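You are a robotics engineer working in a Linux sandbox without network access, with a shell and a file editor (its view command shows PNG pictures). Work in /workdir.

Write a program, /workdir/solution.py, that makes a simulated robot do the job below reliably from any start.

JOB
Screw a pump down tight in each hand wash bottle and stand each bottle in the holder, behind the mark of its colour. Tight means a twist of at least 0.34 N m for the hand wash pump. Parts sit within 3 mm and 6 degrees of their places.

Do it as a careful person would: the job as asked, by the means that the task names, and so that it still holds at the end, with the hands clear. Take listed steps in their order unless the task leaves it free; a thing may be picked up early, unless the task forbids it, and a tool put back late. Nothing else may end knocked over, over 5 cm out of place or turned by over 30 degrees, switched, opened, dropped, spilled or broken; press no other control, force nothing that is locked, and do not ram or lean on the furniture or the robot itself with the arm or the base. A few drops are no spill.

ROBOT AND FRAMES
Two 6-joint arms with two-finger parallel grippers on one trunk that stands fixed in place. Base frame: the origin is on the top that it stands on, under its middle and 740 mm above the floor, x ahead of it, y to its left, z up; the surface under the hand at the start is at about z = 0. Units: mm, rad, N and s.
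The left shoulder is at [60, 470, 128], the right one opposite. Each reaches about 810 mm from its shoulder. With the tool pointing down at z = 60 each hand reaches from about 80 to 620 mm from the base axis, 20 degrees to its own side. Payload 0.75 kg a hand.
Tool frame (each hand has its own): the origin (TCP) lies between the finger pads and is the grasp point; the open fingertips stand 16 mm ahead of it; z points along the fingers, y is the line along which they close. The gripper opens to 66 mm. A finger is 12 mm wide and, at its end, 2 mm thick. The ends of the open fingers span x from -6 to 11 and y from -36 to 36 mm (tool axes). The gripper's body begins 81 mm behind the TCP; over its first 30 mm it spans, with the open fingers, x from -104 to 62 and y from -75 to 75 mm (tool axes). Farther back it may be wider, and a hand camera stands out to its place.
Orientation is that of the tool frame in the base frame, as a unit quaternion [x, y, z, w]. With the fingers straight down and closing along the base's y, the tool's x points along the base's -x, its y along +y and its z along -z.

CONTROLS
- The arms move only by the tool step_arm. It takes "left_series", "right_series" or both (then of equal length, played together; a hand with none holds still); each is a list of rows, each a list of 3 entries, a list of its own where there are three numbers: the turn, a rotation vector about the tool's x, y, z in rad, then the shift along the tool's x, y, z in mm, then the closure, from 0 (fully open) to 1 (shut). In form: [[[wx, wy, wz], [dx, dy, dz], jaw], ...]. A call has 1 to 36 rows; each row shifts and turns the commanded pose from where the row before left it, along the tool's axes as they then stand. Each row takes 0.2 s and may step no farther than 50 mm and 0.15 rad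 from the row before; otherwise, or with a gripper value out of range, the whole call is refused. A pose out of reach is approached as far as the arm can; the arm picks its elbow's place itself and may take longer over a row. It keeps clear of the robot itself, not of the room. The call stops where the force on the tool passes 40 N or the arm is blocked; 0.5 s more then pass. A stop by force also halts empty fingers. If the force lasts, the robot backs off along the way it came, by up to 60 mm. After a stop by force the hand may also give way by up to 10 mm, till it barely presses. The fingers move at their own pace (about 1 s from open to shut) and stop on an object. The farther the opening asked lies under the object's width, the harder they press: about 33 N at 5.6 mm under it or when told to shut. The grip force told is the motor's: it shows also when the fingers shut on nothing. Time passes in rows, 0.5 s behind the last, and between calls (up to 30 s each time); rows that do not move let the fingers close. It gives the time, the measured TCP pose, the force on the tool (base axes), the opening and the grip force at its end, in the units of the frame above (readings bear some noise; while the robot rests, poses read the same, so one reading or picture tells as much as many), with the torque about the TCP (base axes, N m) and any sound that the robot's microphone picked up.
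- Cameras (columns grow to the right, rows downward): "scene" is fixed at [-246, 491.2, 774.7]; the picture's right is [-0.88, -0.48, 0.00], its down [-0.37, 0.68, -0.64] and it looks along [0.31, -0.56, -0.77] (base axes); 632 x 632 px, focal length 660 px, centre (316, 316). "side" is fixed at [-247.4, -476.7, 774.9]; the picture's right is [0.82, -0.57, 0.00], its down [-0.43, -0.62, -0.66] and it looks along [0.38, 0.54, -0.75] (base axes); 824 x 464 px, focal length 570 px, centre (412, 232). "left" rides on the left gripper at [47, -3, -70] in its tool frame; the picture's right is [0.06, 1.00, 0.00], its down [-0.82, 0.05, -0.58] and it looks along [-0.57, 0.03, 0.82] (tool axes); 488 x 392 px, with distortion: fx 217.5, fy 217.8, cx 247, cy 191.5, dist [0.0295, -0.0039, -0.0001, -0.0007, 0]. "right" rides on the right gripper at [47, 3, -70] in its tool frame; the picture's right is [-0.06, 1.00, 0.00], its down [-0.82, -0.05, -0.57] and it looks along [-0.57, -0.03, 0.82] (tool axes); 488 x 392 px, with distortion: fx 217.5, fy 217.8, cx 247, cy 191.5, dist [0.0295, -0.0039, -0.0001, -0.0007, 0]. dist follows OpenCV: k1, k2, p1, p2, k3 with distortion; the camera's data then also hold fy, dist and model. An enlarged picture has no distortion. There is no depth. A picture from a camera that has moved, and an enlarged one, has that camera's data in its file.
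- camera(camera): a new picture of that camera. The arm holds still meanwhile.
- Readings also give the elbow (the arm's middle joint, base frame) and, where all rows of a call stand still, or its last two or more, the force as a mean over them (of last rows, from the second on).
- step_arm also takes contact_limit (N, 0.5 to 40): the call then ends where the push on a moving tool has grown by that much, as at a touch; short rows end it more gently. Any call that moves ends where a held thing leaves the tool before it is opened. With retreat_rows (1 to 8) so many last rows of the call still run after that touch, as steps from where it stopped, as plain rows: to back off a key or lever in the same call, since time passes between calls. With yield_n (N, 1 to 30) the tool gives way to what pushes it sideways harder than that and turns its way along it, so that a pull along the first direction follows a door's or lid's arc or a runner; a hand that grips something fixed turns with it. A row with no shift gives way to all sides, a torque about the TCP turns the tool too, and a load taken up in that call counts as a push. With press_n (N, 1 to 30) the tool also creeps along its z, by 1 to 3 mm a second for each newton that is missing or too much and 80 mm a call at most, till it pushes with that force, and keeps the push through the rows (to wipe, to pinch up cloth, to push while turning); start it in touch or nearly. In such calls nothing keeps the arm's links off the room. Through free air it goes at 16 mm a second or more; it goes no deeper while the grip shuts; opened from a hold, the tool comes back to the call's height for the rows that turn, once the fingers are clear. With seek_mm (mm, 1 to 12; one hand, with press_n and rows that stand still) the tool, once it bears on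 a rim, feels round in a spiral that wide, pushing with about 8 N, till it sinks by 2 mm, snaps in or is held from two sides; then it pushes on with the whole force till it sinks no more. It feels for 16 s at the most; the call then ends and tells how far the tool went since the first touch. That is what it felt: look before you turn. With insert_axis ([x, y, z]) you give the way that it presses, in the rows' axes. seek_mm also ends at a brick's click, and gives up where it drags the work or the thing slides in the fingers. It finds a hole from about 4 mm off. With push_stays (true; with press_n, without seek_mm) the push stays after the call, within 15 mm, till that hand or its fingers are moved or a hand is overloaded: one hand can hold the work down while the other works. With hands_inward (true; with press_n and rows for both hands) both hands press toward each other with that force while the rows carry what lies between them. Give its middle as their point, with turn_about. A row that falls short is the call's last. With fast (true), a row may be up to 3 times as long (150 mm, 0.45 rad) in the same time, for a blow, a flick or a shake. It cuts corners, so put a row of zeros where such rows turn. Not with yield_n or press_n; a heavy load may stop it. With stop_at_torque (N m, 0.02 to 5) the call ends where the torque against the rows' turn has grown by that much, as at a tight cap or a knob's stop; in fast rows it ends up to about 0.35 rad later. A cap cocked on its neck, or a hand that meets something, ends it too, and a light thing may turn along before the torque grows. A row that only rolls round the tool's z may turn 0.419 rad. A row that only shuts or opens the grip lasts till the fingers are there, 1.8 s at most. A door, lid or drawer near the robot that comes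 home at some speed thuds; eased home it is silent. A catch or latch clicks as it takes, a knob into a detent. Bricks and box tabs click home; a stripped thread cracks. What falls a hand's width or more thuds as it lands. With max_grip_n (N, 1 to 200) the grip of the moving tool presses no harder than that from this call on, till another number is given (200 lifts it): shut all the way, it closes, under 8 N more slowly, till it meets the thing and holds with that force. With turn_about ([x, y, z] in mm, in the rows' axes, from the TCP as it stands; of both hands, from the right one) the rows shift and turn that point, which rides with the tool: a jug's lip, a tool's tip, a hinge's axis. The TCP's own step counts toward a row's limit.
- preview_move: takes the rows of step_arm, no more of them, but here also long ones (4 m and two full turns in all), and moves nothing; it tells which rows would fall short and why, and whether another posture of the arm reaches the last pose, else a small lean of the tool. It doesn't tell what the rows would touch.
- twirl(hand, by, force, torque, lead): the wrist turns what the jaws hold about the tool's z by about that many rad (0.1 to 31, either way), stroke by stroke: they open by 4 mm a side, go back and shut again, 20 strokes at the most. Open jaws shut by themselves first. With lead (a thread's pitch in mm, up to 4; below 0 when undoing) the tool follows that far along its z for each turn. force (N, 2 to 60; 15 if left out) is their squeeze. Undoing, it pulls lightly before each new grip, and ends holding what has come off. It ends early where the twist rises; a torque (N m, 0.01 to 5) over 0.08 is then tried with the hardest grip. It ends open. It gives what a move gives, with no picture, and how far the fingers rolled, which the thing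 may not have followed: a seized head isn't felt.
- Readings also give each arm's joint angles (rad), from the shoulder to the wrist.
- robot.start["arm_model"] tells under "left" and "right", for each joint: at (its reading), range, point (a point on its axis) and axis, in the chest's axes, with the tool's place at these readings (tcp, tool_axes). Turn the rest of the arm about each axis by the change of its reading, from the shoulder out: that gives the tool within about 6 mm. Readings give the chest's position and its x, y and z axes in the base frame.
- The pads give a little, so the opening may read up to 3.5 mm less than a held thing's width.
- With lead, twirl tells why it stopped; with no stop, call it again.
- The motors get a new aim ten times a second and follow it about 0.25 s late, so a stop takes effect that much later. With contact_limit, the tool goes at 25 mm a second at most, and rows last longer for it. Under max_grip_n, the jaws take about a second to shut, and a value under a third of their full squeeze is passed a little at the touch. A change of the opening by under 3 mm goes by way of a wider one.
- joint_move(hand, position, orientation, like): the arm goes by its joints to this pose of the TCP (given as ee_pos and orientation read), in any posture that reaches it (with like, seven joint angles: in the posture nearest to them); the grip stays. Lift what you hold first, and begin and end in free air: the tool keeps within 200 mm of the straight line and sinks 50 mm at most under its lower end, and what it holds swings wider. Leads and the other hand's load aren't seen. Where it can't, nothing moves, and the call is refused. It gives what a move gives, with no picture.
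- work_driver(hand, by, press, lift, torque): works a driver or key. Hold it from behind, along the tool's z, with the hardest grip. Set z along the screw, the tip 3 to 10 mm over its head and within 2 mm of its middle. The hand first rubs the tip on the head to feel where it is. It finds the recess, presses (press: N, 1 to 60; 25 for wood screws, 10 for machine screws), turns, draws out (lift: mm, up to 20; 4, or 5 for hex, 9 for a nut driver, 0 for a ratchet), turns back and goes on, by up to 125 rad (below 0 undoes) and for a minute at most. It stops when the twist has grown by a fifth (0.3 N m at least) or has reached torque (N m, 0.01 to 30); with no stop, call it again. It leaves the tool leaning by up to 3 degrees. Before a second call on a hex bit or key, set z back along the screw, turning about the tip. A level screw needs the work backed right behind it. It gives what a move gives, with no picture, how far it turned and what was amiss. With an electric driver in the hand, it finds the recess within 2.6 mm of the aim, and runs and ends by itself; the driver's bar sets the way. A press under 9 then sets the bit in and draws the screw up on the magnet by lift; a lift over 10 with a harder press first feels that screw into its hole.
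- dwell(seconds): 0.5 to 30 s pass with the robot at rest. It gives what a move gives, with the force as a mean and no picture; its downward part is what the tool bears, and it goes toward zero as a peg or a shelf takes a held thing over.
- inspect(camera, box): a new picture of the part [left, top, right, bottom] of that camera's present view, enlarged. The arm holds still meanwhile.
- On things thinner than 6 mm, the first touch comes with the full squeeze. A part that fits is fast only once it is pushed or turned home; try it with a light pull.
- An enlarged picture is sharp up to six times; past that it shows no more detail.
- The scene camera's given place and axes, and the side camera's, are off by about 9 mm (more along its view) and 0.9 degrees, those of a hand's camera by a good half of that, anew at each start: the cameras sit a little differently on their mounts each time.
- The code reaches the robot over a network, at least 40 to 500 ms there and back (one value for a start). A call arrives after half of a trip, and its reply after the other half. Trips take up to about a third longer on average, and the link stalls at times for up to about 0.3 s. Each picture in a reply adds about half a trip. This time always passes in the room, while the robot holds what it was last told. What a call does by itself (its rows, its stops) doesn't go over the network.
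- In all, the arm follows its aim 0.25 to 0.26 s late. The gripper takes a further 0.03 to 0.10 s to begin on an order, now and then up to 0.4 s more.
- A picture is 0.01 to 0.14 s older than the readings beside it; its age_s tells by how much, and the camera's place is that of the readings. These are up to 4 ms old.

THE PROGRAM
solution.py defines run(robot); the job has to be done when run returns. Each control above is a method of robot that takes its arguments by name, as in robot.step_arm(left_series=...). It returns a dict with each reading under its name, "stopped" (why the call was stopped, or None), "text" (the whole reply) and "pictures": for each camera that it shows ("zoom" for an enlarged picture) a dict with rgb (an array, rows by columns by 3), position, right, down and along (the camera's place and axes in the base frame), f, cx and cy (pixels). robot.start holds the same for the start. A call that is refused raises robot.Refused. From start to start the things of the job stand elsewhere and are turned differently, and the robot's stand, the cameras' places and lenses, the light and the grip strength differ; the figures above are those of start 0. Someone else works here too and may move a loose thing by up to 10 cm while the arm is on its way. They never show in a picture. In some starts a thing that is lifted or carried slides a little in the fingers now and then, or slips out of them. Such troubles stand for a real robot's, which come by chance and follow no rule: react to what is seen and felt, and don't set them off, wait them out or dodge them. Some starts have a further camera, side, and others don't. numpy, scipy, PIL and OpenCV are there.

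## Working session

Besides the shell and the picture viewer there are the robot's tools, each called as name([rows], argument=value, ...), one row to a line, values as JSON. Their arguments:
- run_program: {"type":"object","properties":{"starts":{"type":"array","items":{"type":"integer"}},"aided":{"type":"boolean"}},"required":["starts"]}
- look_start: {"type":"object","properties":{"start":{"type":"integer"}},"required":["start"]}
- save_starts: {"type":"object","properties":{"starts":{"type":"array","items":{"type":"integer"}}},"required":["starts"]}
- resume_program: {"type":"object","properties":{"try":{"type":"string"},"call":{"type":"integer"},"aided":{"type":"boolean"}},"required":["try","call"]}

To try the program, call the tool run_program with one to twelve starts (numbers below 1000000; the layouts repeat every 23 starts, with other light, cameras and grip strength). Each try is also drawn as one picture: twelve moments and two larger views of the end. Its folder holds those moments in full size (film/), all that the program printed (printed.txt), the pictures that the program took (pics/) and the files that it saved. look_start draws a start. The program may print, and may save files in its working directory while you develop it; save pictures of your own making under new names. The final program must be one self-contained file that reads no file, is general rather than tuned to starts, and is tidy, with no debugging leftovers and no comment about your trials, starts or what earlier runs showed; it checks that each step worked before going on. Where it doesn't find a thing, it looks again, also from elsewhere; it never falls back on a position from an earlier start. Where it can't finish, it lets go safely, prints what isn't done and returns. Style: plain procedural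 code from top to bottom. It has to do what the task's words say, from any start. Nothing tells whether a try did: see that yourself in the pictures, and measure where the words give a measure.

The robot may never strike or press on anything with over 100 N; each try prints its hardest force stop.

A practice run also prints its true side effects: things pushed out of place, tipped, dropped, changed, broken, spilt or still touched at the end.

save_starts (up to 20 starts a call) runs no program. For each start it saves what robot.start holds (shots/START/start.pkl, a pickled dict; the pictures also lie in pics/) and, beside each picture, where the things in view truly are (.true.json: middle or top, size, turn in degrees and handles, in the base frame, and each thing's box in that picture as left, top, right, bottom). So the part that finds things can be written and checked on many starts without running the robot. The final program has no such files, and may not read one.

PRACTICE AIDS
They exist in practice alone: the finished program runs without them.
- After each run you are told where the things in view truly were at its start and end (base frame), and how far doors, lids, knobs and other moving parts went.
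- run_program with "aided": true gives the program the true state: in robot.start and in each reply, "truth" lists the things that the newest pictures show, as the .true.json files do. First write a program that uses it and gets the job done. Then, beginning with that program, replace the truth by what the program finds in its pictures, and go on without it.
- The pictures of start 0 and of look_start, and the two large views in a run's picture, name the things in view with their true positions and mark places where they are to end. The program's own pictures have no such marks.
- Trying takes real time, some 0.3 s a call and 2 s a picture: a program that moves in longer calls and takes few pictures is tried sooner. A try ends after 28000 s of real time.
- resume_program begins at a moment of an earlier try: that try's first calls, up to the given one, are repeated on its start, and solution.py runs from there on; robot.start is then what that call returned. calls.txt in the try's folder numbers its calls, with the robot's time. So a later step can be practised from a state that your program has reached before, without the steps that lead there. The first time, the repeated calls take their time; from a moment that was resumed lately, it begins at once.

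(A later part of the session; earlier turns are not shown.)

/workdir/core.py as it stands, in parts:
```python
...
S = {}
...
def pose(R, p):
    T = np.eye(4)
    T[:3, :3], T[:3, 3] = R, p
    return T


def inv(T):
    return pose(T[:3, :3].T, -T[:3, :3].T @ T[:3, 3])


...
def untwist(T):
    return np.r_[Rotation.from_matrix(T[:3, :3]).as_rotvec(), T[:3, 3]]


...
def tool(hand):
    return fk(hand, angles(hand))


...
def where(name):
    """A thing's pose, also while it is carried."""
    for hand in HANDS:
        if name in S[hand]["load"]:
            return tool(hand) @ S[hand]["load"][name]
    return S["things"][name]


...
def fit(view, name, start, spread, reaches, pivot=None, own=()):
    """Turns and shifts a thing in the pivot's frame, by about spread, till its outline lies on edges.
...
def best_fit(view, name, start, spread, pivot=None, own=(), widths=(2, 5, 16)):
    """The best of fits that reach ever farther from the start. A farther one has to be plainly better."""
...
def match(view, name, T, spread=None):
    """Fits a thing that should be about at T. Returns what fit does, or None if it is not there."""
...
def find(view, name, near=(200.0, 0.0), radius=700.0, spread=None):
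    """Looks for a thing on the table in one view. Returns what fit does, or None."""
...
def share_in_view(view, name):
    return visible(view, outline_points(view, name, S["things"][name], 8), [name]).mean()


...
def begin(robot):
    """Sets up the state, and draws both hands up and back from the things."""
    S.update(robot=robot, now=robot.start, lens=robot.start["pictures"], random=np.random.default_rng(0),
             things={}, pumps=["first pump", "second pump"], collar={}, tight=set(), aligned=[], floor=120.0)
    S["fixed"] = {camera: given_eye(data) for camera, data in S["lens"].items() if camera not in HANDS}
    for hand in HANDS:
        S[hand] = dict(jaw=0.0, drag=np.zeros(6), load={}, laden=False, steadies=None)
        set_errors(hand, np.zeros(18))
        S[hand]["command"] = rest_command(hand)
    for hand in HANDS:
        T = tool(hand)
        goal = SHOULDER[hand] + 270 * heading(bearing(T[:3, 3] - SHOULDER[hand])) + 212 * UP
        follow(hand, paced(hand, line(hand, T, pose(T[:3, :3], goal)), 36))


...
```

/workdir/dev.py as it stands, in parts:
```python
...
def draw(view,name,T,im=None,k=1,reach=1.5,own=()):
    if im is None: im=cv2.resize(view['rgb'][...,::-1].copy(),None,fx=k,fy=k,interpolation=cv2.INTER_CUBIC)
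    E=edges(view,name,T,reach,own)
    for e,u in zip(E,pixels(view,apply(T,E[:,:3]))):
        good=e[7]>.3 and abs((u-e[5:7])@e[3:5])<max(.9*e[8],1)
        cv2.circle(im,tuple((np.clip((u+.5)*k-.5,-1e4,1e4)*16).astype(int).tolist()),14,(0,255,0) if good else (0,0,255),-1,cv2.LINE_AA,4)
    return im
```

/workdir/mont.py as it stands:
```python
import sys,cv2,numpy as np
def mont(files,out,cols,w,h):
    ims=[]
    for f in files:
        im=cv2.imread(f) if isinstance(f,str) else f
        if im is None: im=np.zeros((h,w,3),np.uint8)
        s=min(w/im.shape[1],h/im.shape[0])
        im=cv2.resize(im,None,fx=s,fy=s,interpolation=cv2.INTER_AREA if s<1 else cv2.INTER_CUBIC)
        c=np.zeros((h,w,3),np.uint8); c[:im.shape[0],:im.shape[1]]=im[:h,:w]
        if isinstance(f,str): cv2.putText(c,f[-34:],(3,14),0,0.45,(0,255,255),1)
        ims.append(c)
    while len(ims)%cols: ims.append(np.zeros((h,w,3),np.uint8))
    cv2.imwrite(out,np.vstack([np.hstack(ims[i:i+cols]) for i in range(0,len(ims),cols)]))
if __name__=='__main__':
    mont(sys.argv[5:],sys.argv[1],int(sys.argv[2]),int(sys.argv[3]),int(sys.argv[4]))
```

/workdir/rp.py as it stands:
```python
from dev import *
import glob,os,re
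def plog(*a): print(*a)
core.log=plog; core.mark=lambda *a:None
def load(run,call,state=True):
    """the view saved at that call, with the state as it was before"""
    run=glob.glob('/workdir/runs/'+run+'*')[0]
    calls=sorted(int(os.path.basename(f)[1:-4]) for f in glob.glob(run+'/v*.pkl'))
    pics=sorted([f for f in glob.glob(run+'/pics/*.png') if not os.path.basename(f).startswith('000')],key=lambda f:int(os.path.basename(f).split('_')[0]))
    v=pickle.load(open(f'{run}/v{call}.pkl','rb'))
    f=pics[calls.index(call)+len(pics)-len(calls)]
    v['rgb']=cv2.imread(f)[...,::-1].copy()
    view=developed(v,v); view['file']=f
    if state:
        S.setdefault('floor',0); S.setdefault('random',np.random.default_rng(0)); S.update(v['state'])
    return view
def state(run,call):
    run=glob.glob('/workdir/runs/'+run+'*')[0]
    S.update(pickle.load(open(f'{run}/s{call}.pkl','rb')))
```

View /workdir/v/a.png

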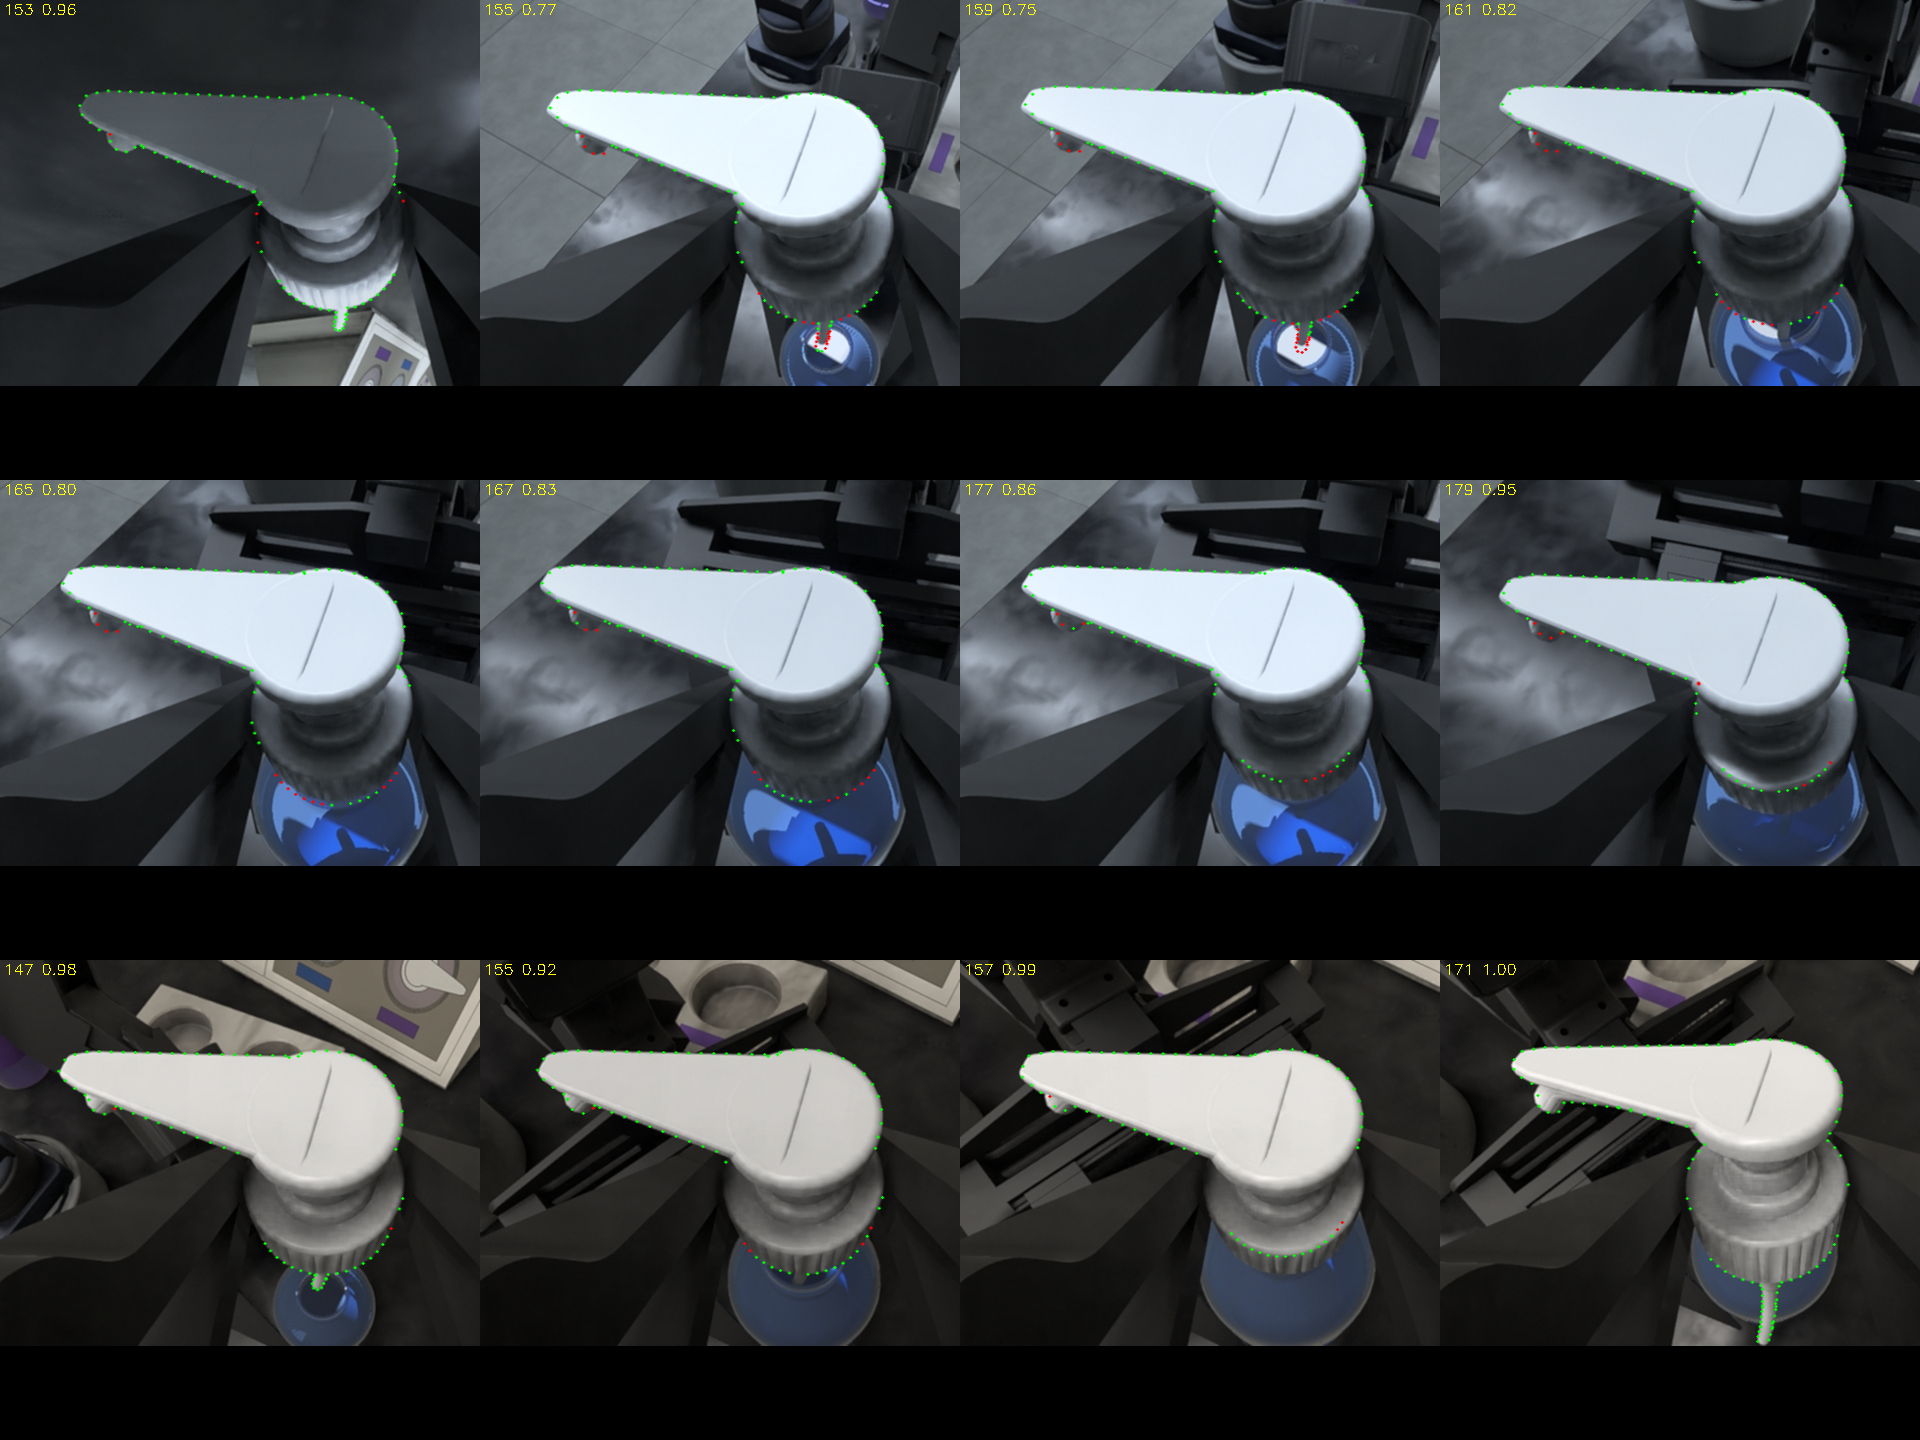

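```bash
cd /workdir && cat > t.py <<'E'
from rp import *
from mont import mont
import sys
K=float(sys.argv[1])
ims=[]
seqs=(('021_start10',(153,155,159,161,165,167,169,173,175,177,179),'right','second pump','blue'),
('021_start10',(303,306,313,315,317,319),'left','first pump','purple'),
('021_start10',(426,428,433,435,440,442,444,450,452,455,457),'right','second pump','blue'),
('021_start10',(523,525,530,533,536,538,540,552,554,557,559),'right','second pump','blue'),
('021_start10',(611,614,619,621,623,625,627,632,634,640,642,644,651,657,660,662),'right','second pump','blue'),
('021_start8',(144,147,152,155,157),'right','second pump','blue'),
('021_start8',(280,283,288,292,297,299),'left','first pump','purple'),
('021_start8',(416,419,424,426,428),'right','second pump','blue'),
('021_start8',(439,443,445,448,450),'right','second pump','blue'))
for run,calls,hand,pump,col in seqs:
  G=None; print(run,hand)
  for c in calls:
    v=load(run,c); 
    rgb=cv2.GaussianBlur(v['rgb'].astype(np.float32),(0,0),0.8); v['white']=np.maximum((1+K)*rgb.min(2)-K*rgb.max(2),0)
    if G is None:
        f=best_fit(v,pump,where(pump),[0.04, 0.1, 0.08, 2.5, 1, 3.5], tool(hand)); G0=G=inv(tool(hand))@f[0]
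    S[hand]['load'][pump]=G; T=where(pump)
    f=fit(v,pump,T,[0.005,0.03,0.005,.4,.3,.4],(2,1.5,1.2),pose(tool(hand)[:3,:3],T[:3,3]))
    g=fit(v,pump,T,[0.04, 0.1, 0.08, 2.5, 1, 3.5],(2,1.5,1.2),tool(hand))
    G=inv(tool(hand))@f[0]; S[hand]['load'][pump]=G
    def dd(X): X=inv(tool(hand))@X; return np.r_[untwist(X@inv(G0))[:3]*57,(X-G0)[:3,3]]
    b=col+' bottle'; B=S['things'][b]; txt=''
    if f[0][2,3]<160 and f[0][2,3]>100:
        h=fit(v,b,B,[0.002,0.002,0,4,4,.5],(4,2.5,1.5,1.2)); txt='bottle d %s %.2f %d  pump-bottle %s old %s'%((h[0]-B)[:3,3],h[1],h[2],(f[0]-h[0])[:2,3],(f[0]-B)[:2,3])
        if f[0][2,3]<130:
            k=400/max(v['rgb'].shape); im=draw(v,b,h[0],draw(v,pump,f[0],k=k),k=k); cv2.putText(im,'%d %.2f'%(c,f[1]),(3,14),0,.5,(0,255,255)); ims.append(im)
    print(c,'z %.1f'%f[0][2,3],dd(f[0]),'%.2f'%f[1],'|',dd(g[0]),'%.2f'%g[1],txt)
mont(ims[:20],'v/a.png',5,400,322)
E
OPENBLAS_NUM_THREADS=1 python3 t.py 0.7
```

```text
021_start10 right
153 z 45.2 [ 0.01 -0.03 -0.01 -0.    0.   -0.  ] 0.95 | [ 0.08 -0.03 -0.04  0.01  0.02 -0.01] 0.95 
155 z 228.0 [ 0.04 -0.85  0.08 -0.1   0.    0.17] 0.79 | [ 0.49 -1.84  0.26 -0.49 -0.1   0.72] 0.81 
159 z 202.2 [ 0.06 -1.24  0.1  -0.2  -0.    0.28] 0.80 | [ 0.26 -1.66  0.19 -0.44 -0.05  0.72] 0.79 
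161 z 149.4 [ 0.08 -1.43  0.11 -0.27 -0.02  0.37] 0.89 | [ 0.6  -1.61  0.25 -0.44 -0.11  0.72] 0.88 bottle d [-4.3   5.83  0.02] 0.63 34  pump-bottle [ 4.64 -6.07] old [ 0.34 -0.23]
165 z 125.9 [ 0.1  -1.45  0.11 -0.28 -0.02  0.46] 0.93 | [ 0.59 -1.54  0.16 -0.38 -0.08  0.74] 0.93 bottle d [ 4.57  0.6  -0.02] 0.71 29  pump-bottle [-4.59 -0.84] old [-0.02 -0.25]
167 z 119.4 [ 0.12 -1.69  0.12 -0.31 -0.05  0.51] 0.92 | [ 1.2  -1.84  0.3  -0.43 -0.18  0.79] 0.93 bottle d [-3.19  3.02  0.06] 0.92 13  pump-bottle [ 4.62 -2.  ] old [1.43 1.03]
169 z 229.7 [ 0.21 -1.62  0.23 -0.34 -0.08  0.59] 0.89 | [ 0.72 -2.25  0.28 -0.56 -0.08  0.93] 0.85 
173 z 202.1 [ 0.22 -1.79  0.19 -0.39 -0.06  0.63] 0.83 | [ 0.58 -2.22  0.1  -0.5  -0.07  0.8 ] 0.82 
175 z 149.6 [ 0.25 -1.76  0.16 -0.41 -0.04  0.66] 0.89 | [ 1.11 -1.74  0.2  -0.39 -0.11  0.7 ] 0.90 bottle d [-2.56  5.03  0.09] 0.78 40  pump-bottle [ 3.56 -5.17] old [ 1.   -0.15]
177 z 125.5 [ 0.28 -1.72  0.14 -0.36 -0.04  0.71] 0.96 | [ 1.22 -1.66  0.2  -0.33 -0.13  0.78] 0.95 bottle d [-1.24  2.72  0.1 ] 0.65 18  pump-bottle [ 1.56 -3.28] old [ 0.32 -0.55]
179 z 120.0 [ 0.31 -1.6   0.13 -0.29 -0.07  0.72] 0.94 | [ 1.15 -1.58  0.21 -0.26 -0.15  0.72] 0.95 bottle d [-0.64  2.52  0.03] 0.89 19  pump-bottle [ 0.27 -3.89] old [-0.37 -1.37]
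021_start10 left
303 z 48.7 [ 0.02 -0.01 -0.01  0.   -0.01  0.  ] 0.97 | [ 0.12 -0.03 -0.05  0.02 -0.01  0.01] 0.98 
306 z 227.4 [ 0.01 -0.07  0.03 -0.02 -0.01  0.07] 0.94 | [-0.26 -0.14  0.19 -0.18  0.02  0.31] 0.95 
313 z 201.5 [ 0.02 -0.06  0.04 -0.04 -0.02  0.08] 0.96 | [-0.05 -0.09  0.1  -0.1  -0.    0.16] 0.96 
315 z 150.0 [ 0.04 -0.22  0.05 -0.04 -0.04  0.09] 0.96 | [ 1.09 -1.52  0.42 -0.36 -0.1   0.45] 0.98 bottle d [ 0.62 -0.3   0.11] 0.95 43  pump-bottle [-0.79  0.31] old [-0.17  0.01]
317 z 126.2 [ 0.07 -0.27  0.05 -0.01 -0.07  0.13] 0.96 | [ 1.01 -0.96  0.34 -0.19 -0.16  0.36] 0.96 bottle d [ 2.31 -1.94  0.07] 0.94 24  pump-bottle [-1.68  1.55] old [ 0.63 -0.39]
319 z 113.4 [ 0.1  -0.06  0.04  0.04 -0.07  0.18] 0.98 | [ 0.67 -0.09  0.17  0.02 -0.1   0.27] 0.98 bottle d [ 0.23 -0.15  0.06] 0.75 20  pump-bottle [ 0.2  -0.92] old [ 0.43 -1.07]
021_start10 right
426 z 44.8 [-0.02 -0.    0.   -0.   -0.01  0.  ] 0.97 | [-0.12  0.    0.05 -0.02 -0.03  0.01] 0.97 
428 z 228.6 [ 0.06  0.76 -0.08 -0.52  0.02 -0.15] 0.81 | [ 1.83  0.24 -0.62 -0.97  0.2   0.48] 0.82 
433 z 201.3 [ 0.14  0.82 -0.14 -0.63  0.08 -0.16] 0.88 | [ 2.15 -0.45 -0.61 -1.    0.08  0.29] 0.83 
435 z 149.7 [ 0.23  1.12 -0.23 -0.68  0.13 -0.22] 0.88 | [ 1.97  0.08 -0.6  -0.81  0.13 -0.14] 0.89 bottle d [-1.12  2.67  0.19] 0.79 48  pump-bottle [ 0.19 -1.89] old [-0.93  0.78]
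440 z 126.0 [ 0.31  0.56 -0.29 -0.72  0.24 -0.24] 0.97 | [ 1.5  -0.43 -0.77 -0.94  0.4   0.11] 0.94 bottle d [-1.03  2.54  0.16] 0.87 34  pump-bottle [ 0.41 -0.97] old [-0.62  1.58]
442 z 118.7 [ 0.36 -3.46 -0.17 -0.1   0.33 -0.22] 0.84 | [ 2.25 -7.3  -0.1  -0.36  0.12 -0.64] 0.90 bottle d [-2.9   3.31 -0.01] 0.96 24  pump-bottle [1.83 0.79] old [-1.07  4.09]
444 z 228.6 [ 0.51 -3.11 -0.1  -0.45  0.26 -0.48] 0.83 | [ 3.31 -4.46 -0.37 -0.82  0.18 -0.35] 0.91 
450 z 203.5 [ 0.68 -2.44  0.01 -0.52  0.21 -0.57] 0.85 | [ 3.68 -4.96 -0.47 -0.84  0.12 -0.51] 0.86 
452 z 150.6 [ 0.75 -3.32 -0.04 -0.68  0.3  -0.63] 0.92 | [ 2.65 -5.32 -1.13 -0.74  0.26 -0.55] 0.86 bottle d [-0.6   1.39 -0.18] 0.92 44  pump-bottle [-0.35 -0.77] old [-0.95  0.62]
455 z 125.5 [ 0.84 -4.13 -0.13 -0.8   0.35 -0.78] 0.90 | [ 2.56 -5.45 -0.92 -0.63  0.38 -1.12] 0.90 bottle d [-2.02  2.16  0.11] 1.00 24  pump-bottle [ 1.71 -2.21] old [-0.31 -0.05]
457 z 120.2 [ 0.94 -3.9  -0.23 -0.68  0.37 -0.69] 0.93 | [ 2.77 -4.6  -1.04 -0.51  0.27 -0.48] 0.92 bottle d [0.15 2.06 0.03] 0.94 18  pump-bottle [ 0.99 -3.25] old [ 1.14 -1.19]
021_start10 right
523 z 45.4 [-0.02  0.03 -0.01  0.   -0.01  0.01] 0.95 | [-0.11  0.04  0.02 -0.01 -0.03  0.02] 0.95 
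525 z 229.0 [-0.02 -0.78  0.05 -0.1   0.06  0.18] 0.80 | [ 0.42 -0.66  0.51 -0.44  0.03  0.89] 0.82 
530 z 202.0 [ 0.   -1.76  0.07 -0.28  0.04  0.22] 0.76 | [ 0.43 -1.93  0.2  -0.51 -0.04  0.69] 0.76 
533 z 150.0 [ 0.02 -1.67  0.1  -0.34  0.02  0.25] 0.90 | [ 0.63 -1.48  0.37 -0.46 -0.12  0.62] 0.90 bottle d [-0.43  1.97 -0.08] 0.91 44  pump-bottle [ 1.74 -1.87] old [1.31 0.1 ]
536 z 126.4 [ 0.04 -1.46  0.16 -0.39  0.04  0.32] 0.93 | [ 0.74 -1.48  0.52 -0.59 -0.1   0.65] 0.91 bottle d [-2.88  3.62  0.03] 0.86 22  pump-bottle [ 3.4  -2.49] old [0.52 1.14]
538 z 119.6 [ 0.05 -4.56  0.32 -0.03  0.09  0.34] 0.92 | [ 1.11 -5.21  0.73 -0.15 -0.03  0.31] 0.90 bottle d [-2.93  4.44  0.08] 0.93 19  pump-bottle [ 4.76 -0.43] old [1.83 4.01]
540 z 229.7 [ 0.14 -4.73  0.49 -0.06  0.04  0.33] 0.87 | [ 0.66 -5.47  0.69 -0.28  0.05  0.44] 0.84 
552 z 204.4 [ 0.27 -2.36  0.53 -0.8  -0.07 -0.19] 0.73 | [ 2.94 -2.88 -0.43 -1.1   0.05 -0.44] 0.82 
554 z 151.3 [ 0.36 -1.82  0.42 -1.1   0.08 -0.36] 0.87 | [ 2.77 -3.25 -0.8  -1.15  0.11 -0.25] 0.90 bottle d [-4.21  5.31  0.01] 0.68 48  pump-bottle [ 4.6  -4.78] old [0.39 0.53]
557 z 126.6 [ 0.45 -1.62  0.31 -1.16  0.2  -0.34] 0.89 | [ 2.81 -2.97 -0.72 -1.1   0.25 -0.18] 0.92 bottle d [-2.61  3.    0.09] 0.90 29  pump-bottle [ 3.21 -2.8 ] old [0.61 0.19]
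559 z 119.5 [ 0.54 -2.69  0.25 -1.12  0.32 -0.31] 0.93 | [ 2.61 -4.23 -0.67 -1.01  0.23 -0.19] 0.91 bottle d [-3.48  3.15  0.09] 0.88 26  pump-bottle [ 5.01 -0.86] old [1.53 2.29]
021_start10 right
611 z 45.9 [-0.01  0.05  0.01  0.01  0.02 -0.01] 0.95 | [-0.04  0.09  0.05  0.01  0.04 -0.04] 0.95 
614 z 230.4 [-0.04 -0.64  0.03 -0.05  0.14  0.16] 0.78 | [ 0.16 -0.2   0.4  -0.26  0.18  0.76] 0.83 
619 z 202.4 [-0.02 -1.02  0.07 -0.15  0.13  0.21] 0.83 | [ 0.12 -1.    0.34 -0.36  0.1   0.62] 0.82 
621 z 150.2 [ 0.06  1.2  -0.05 -0.95  0.17 -0.24] 0.86 | [ 2.51 -0.56 -1.06 -1.42  0.31 -0.41] 0.95 bottle d [-1.69  4.15 -0.11] 0.61 36  pump-bottle [ 2.44 -5.57] old [ 0.75 -1.42]
623 z 126.1 [ 0.14  1.42 -0.12 -1.1   0.25 -0.3 ] 0.94 | [ 2.89  0.26 -0.95 -1.34  0.23  0.2 ] 0.95 bottle d [ 1.27  2.03 -0.13] 0.70 42  pump-bottle [-1.67 -2.21] old [-0.39 -0.18]
625 z 119.5 [ 0.23  1.74 -0.18 -1.05  0.36 -0.24] 0.94 | [ 2.5   0.68 -1.02 -1.14  0.33  0.02] 0.94 bottle d [ 0.67  2.07 -0.09] 0.60 31  pump-bottle [ 0.13 -1.2 ] old [0.8  0.86]
627 z 230.8 [ 0.31  1.68 -0.25 -1.07  0.43 -0.27] 0.88 | [ 2.09 -0.02 -1.26 -1.18  0.31 -0.19] 0.85 
632 z 203.9 [ 0.4   1.71 -0.32 -1.07  0.45 -0.27] 0.86 | [ 2.95  0.26 -0.9  -1.22  0.19  0.02] 0.83 
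634 z 150.3 [ 0.48  1.42 -0.39 -1.13  0.49 -0.37] 0.93 | [ 2.66 -0.49 -0.94 -1.3   0.29 -0.42] 0.96 bottle d [-1.39  2.34  0.16] 0.69 60  pump-bottle [ 3.21 -2.42] old [ 1.82 -0.08]
640 z 125.9 [ 0.56  1.57 -0.46 -1.09  0.54 -0.31] 0.96 | [ 2.58  0.68 -0.96 -1.19  0.39  0.06] 0.96 bottle d [ 0.05  2.17 -0.1 ] 0.63 39  pump-bottle [ 1.3 -1.6] old [1.36 0.57]
642 z 119.7 [ 0.64 -0.96 -0.44 -0.95  0.61 -0.24] 0.94 | [ 3.09 -2.41 -0.64 -1.    0.27 -0.11] 0.93 bottle d [-0.5   2.46  0.07] 0.78 29  pump-bottle [ 2.61 -0.17] old [2.11 2.29]
644 z 230.5 [ 0.72 -1.69 -0.46 -0.97  0.61 -0.25] 0.83 | [ 3.22 -3.19 -0.57 -1.12  0.22 -0.08] 0.82 
651 z 202.8 [ 0.76 -2.03 -0.55 -1.01  0.64 -0.25] 0.79 | [ 3.12 -3.28 -0.66 -1.09  0.28 -0.22] 0.74 
657 z 150.4 [ 0.83 -2.1  -0.63 -1.09  0.68 -0.23] 0.84 | [ 3.08 -2.76 -0.71 -1.13  0.36  0.03] 0.87 bottle d [-3.36  5.36  0.06] 0.63 49  pump-bottle [ 5.24 -5.66] old [ 1.89 -0.3 ]
660 z 125.8 [ 0.9  -2.25 -0.68 -1.14  0.71 -0.21] 0.88 | [ 3.   -2.73 -0.77 -1.16  0.42  0.12] 0.88 bottle d [-2.96  2.85  0.12] 0.90 30  pump-bottle [ 2.78 -2.62] old [-0.17  0.23]
662 z 113.6 [ 0.97 -2.78 -0.7  -1.14  0.68 -0.21] 0.91 | [ 3.39 -3.22 -0.54 -1.17  0.24  0.06] 0.91 bottle d [0.06 2.55 0.09] 0.79 23  pump-bottle [ 0.63 -2.25] old [0.69 0.3 ]
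021_start8 right
144 z 44.9 [ 0.04  0.02  0.   -0.    0.05 -0.01] 0.99 | [ 0.24 -0.01 -0.07  0.01  0.09  0.02] 1.00 
147 z 229.7 [ 0.09  0.    0.04 -0.03 -0.    0.01] 0.97 | [ 0.24 -0.05  0.02 -0.06 -0.    0.07] 0.97 
152 z 200.6 [ 0.12  0.01  0.03 -0.04  0.01  0.05] 0.97 | [ 0.37 -0.18 -0.04 -0.08  0.    0.14] 0.99 
155 z 149.9 [ 0.12 -0.04  0.01  0.04  0.03  0.12] 0.96 | [ 0.15 -0.06 -0.09  0.07  0.06  0.16] 0.96 bottle d [ 2.46  0.85 -0.01] 1.00 49  pump-bottle [-1.21 -1.19] old [ 1.24 -0.33]
157 z 125.8 [ 0.14  0.05 -0.01  0.09  0.02  0.15] 0.98 | [ 0.33 -0.02 -0.1   0.11  0.02  0.2 ] 0.98 bottle d [2.44 1.53 0.08] 0.76 29  pump-bottle [-2.35 -1.92] old [ 0.09 -0.39]
021_start8 left
280 z 46.0 [ 0.01 -0.   -0.    0.   -0.    0.  ] 1.00 | [ 0.09 -0.02 -0.03  0.    0.    0.02] 1.00 
283 z 228.2 [ 0.    0.97 -0.1  -0.51 -0.05 -0.33] 0.49 | [ 1.53  1.43 -1.36 -2.25  0.05  0.75] 0.99 
288 z 203.7 [ 0.05  3.83 -0.25 -1.17 -0.07 -0.42] 0.90 | [ 1.73  1.61 -1.17 -2.26  0.01  0.83] 0.96 
292 z 151.4 [ 0.09  3.97 -0.34 -1.44 -0.03 -0.34] 0.96 | [ 1.5   2.17 -1.12 -2.29  0.12  0.89] 1.00 bottle d [2.02 0.86 0.08] 1.00 71  pump-bottle [-1.85 -0.16] old [0.17 0.7 ]
297 z 127.4 [ 0.14  3.88 -0.45 -1.57  0.06 -0.14] 0.94 | [ 1.58  2.16 -1.11 -2.25  0.12  0.89] 1.00 bottle d [1.45 0.22 0.18] 1.00 44  pump-bottle [-2.62  0.17] old [-1.18  0.39]
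299 z 113.4 [ 0.21  3.72 -0.55 -1.69  0.1   0.03] 0.99 | [ 1.6   2.27 -1.11 -2.22  0.12  0.89] 1.00 bottle d [1.27 0.13 0.12] 1.00 37  pump-bottle [-1.77  0.52] old [-0.5   0.65]
021_start8 right
416 z 49.3 [-0.    0.    0.   -0.    0.01  0.  ] 1.00 | [-0.01  0.01  0.01 -0.01  0.01  0.  ] 1.00 
419 z 230.9 [ 0.01 -0.07  0.03 -0.03 -0.09  0.04] 0.97 | [-0.01 -0.12  0.05 -0.06 -0.14  0.12] 0.97 
424 z 202.1 [ 0.   -0.09  0.04 -0.06 -0.1   0.03] 0.97 | [-0.05 -0.09  0.06 -0.07 -0.11  0.04] 0.97 
426 z 149.9 [ 0.   -0.03  0.03 -0.03 -0.11  0.05] 0.94 | [-0.06 -0.01 -0.02 -0.01 -0.11  0.06] 0.94 bottle d [-0.81  1.08  0.  ] 1.00 42  pump-bottle [ 0.62 -1.39] old [-0.18 -0.31]
428 z 125.6 [ 0.01 -0.06  0.01 -0.   -0.13  0.03] 0.97 | [ 0.01 -0.12 -0.04  0.03 -0.14 -0.02] 0.97 bottle d [0.29 1.36 0.2 ] 0.91 22  pump-bottle [-0.13 -2.27] old [ 0.15 -0.9 ]
021_start8 right
439 z 232.8 [-0.   -0.01 -0.    0.   -0.    0.  ] 0.95 | [-0.04 -0.01  0.01  0.   -0.01 -0.01] 0.95 
443 z 203.0 [ 0.   -0.06  0.01  0.   -0.01 -0.01] 0.95 | [ 0.01 -0.05  0.02  0.01  0.   -0.04] 0.96 
445 z 149.8 [-0.01 -0.26  0.01 -0.02 -0.02 -0.04] 0.92 | [-0.21 -0.47 -0.07  0.   -0.04 -0.15] 0.92 bottle d [-0.61  1.36  0.08] 0.88 58  pump-bottle [ 1.45 -2.08] old [ 0.85 -0.72]
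448 z 125.6 [-0.01 -0.09 -0.01  0.12 -0.01  0.03] 0.94 | [-0.13  0.09 -0.13  0.17  0.02  0.09] 0.94 bottle d [0.97 1.39 0.19] 0.78 32  pump-bottle [-0.95 -1.67] old [ 0.03 -0.28]
450 z 113.0 [-0.02  0.13  0.03  0.18  0.01  0.08] 0.95 | [-0.01  0.34  0.13  0.15  0.02  0.17] 0.95 bottle d [2.16 1.43 0.11] 0.80 19  pump-bottle [-1.93 -1.48] old [ 0.23 -0.05]
```

View /workdir/v/a.png

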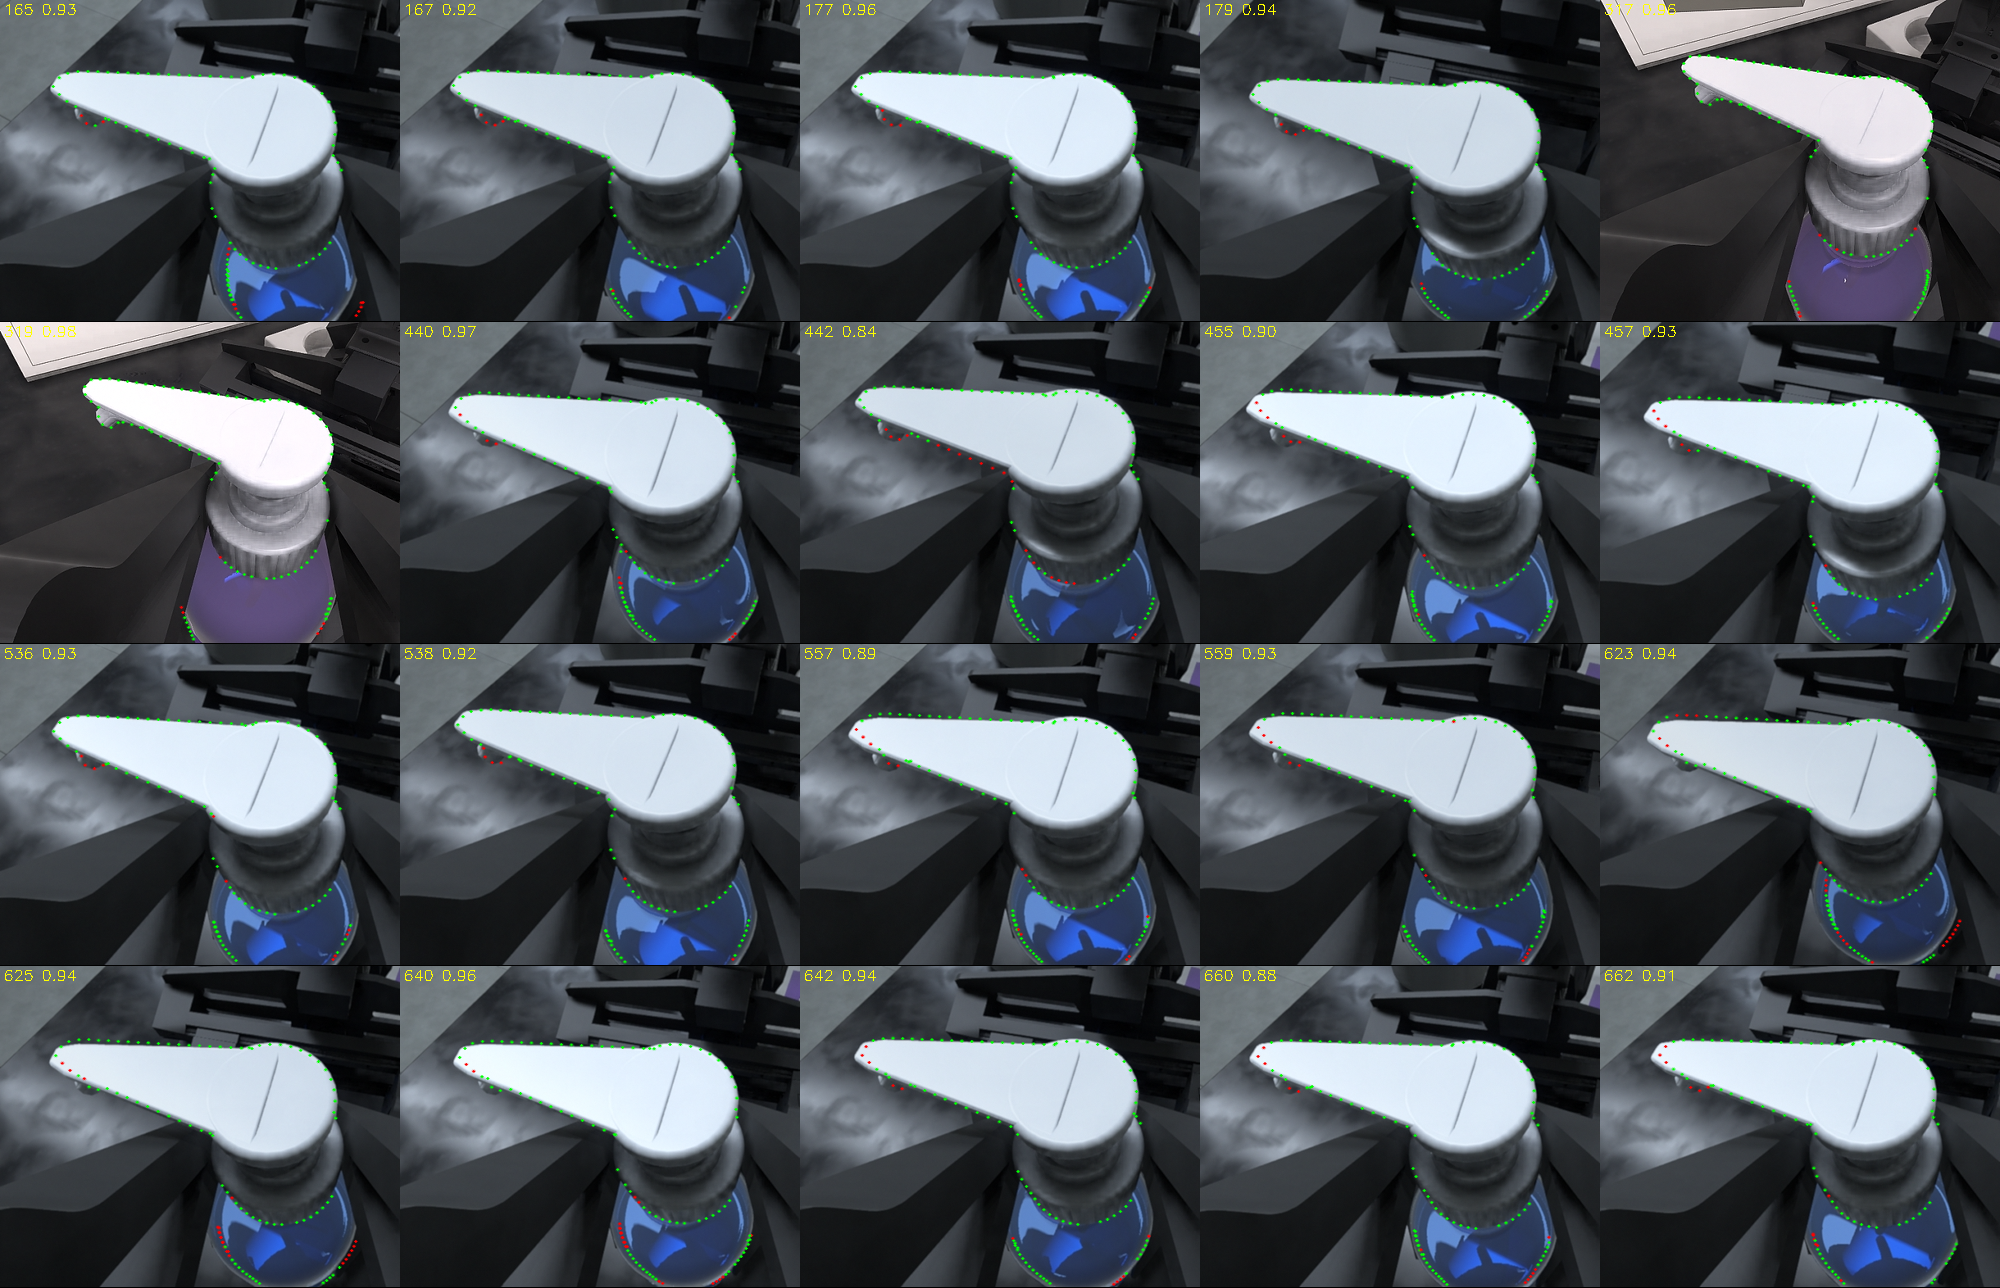

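```bash
cd /workdir && grep -n -B6 -A3 "MOVED" runs/021_start8/printed.txt | grep -v TEXT | cut -c1-150; cat > t.py <<'E'
from rp import *
from mont import mont
v=load('021_start8',270); print(v['camera'])
n='second pump'; T=S['things'][n]
print(share_in_view(v,n))
m=match(v,n,T); f=find(v,n,T[:2,3],150); print(m and m[1:3], f and f[1:3])
im=draw(v,n,T,k=2); im=draw(v,n,f[0],im,k=2)
cv2.imwrite('v/a.png',im)
E
OPENBLAS_NUM_THREADS=1 python3 t.py
```

```text
340- 545.2 #267 MARK steadied purple bottle cpu 49 {'holder': [183.9, -60.0, -0.0], 'leaflet': [386.2, -57.9, -2.4], 'blue bottle': [33.2, -241.2, -0.
342- 549.4 #269    refind left first pump ([0.18 0.51 0.11] 0.95 215)
343- 549.4 #270    refind scene holder ([-0.11  0.68  0.05] 1.00 316)
344- 549.4 #270    refind scene blue bottle ([0.4  1.4  0.14] 0.86 141)
345- 549.4 #270    refind scene second pump ([101.06 -65.56  -0.04] 0.60 92)
346: 549.4 #270 MOVED second pump [ 306.18 -381.12   15.82]
347- 549.4 #271    refind side leaflet None
349- 555.9 #273 sight left first pump ([264.09 300.03  15.57] [ 0.46  0.44 -0.45] 1.00 140)
--
508- 751.2 #385    refind right holder ([-0.55  0.71  0.08] 0.99 359)
509- 751.2 #385    refind right leaflet ([-1.45 12.44  0.85] 0.96 90)
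510- 751.2 #385    refind right blue bottle ([-0.38  0.01 -0.01] 0.74 151)
511- 751.2 #385    refind right second pump ([-101.25   66.05    0.01] 0.92 237)
512: 751.2 #385 MOVED second pump [ 204.93 -315.07   15.82]
513- 751.2 #386    refind scene purple bottle ([2.05 2.58 0.03] 0.85 195)
scene
0.8688524590163934
None (np.float64(0.5978260869565217), 92)
```

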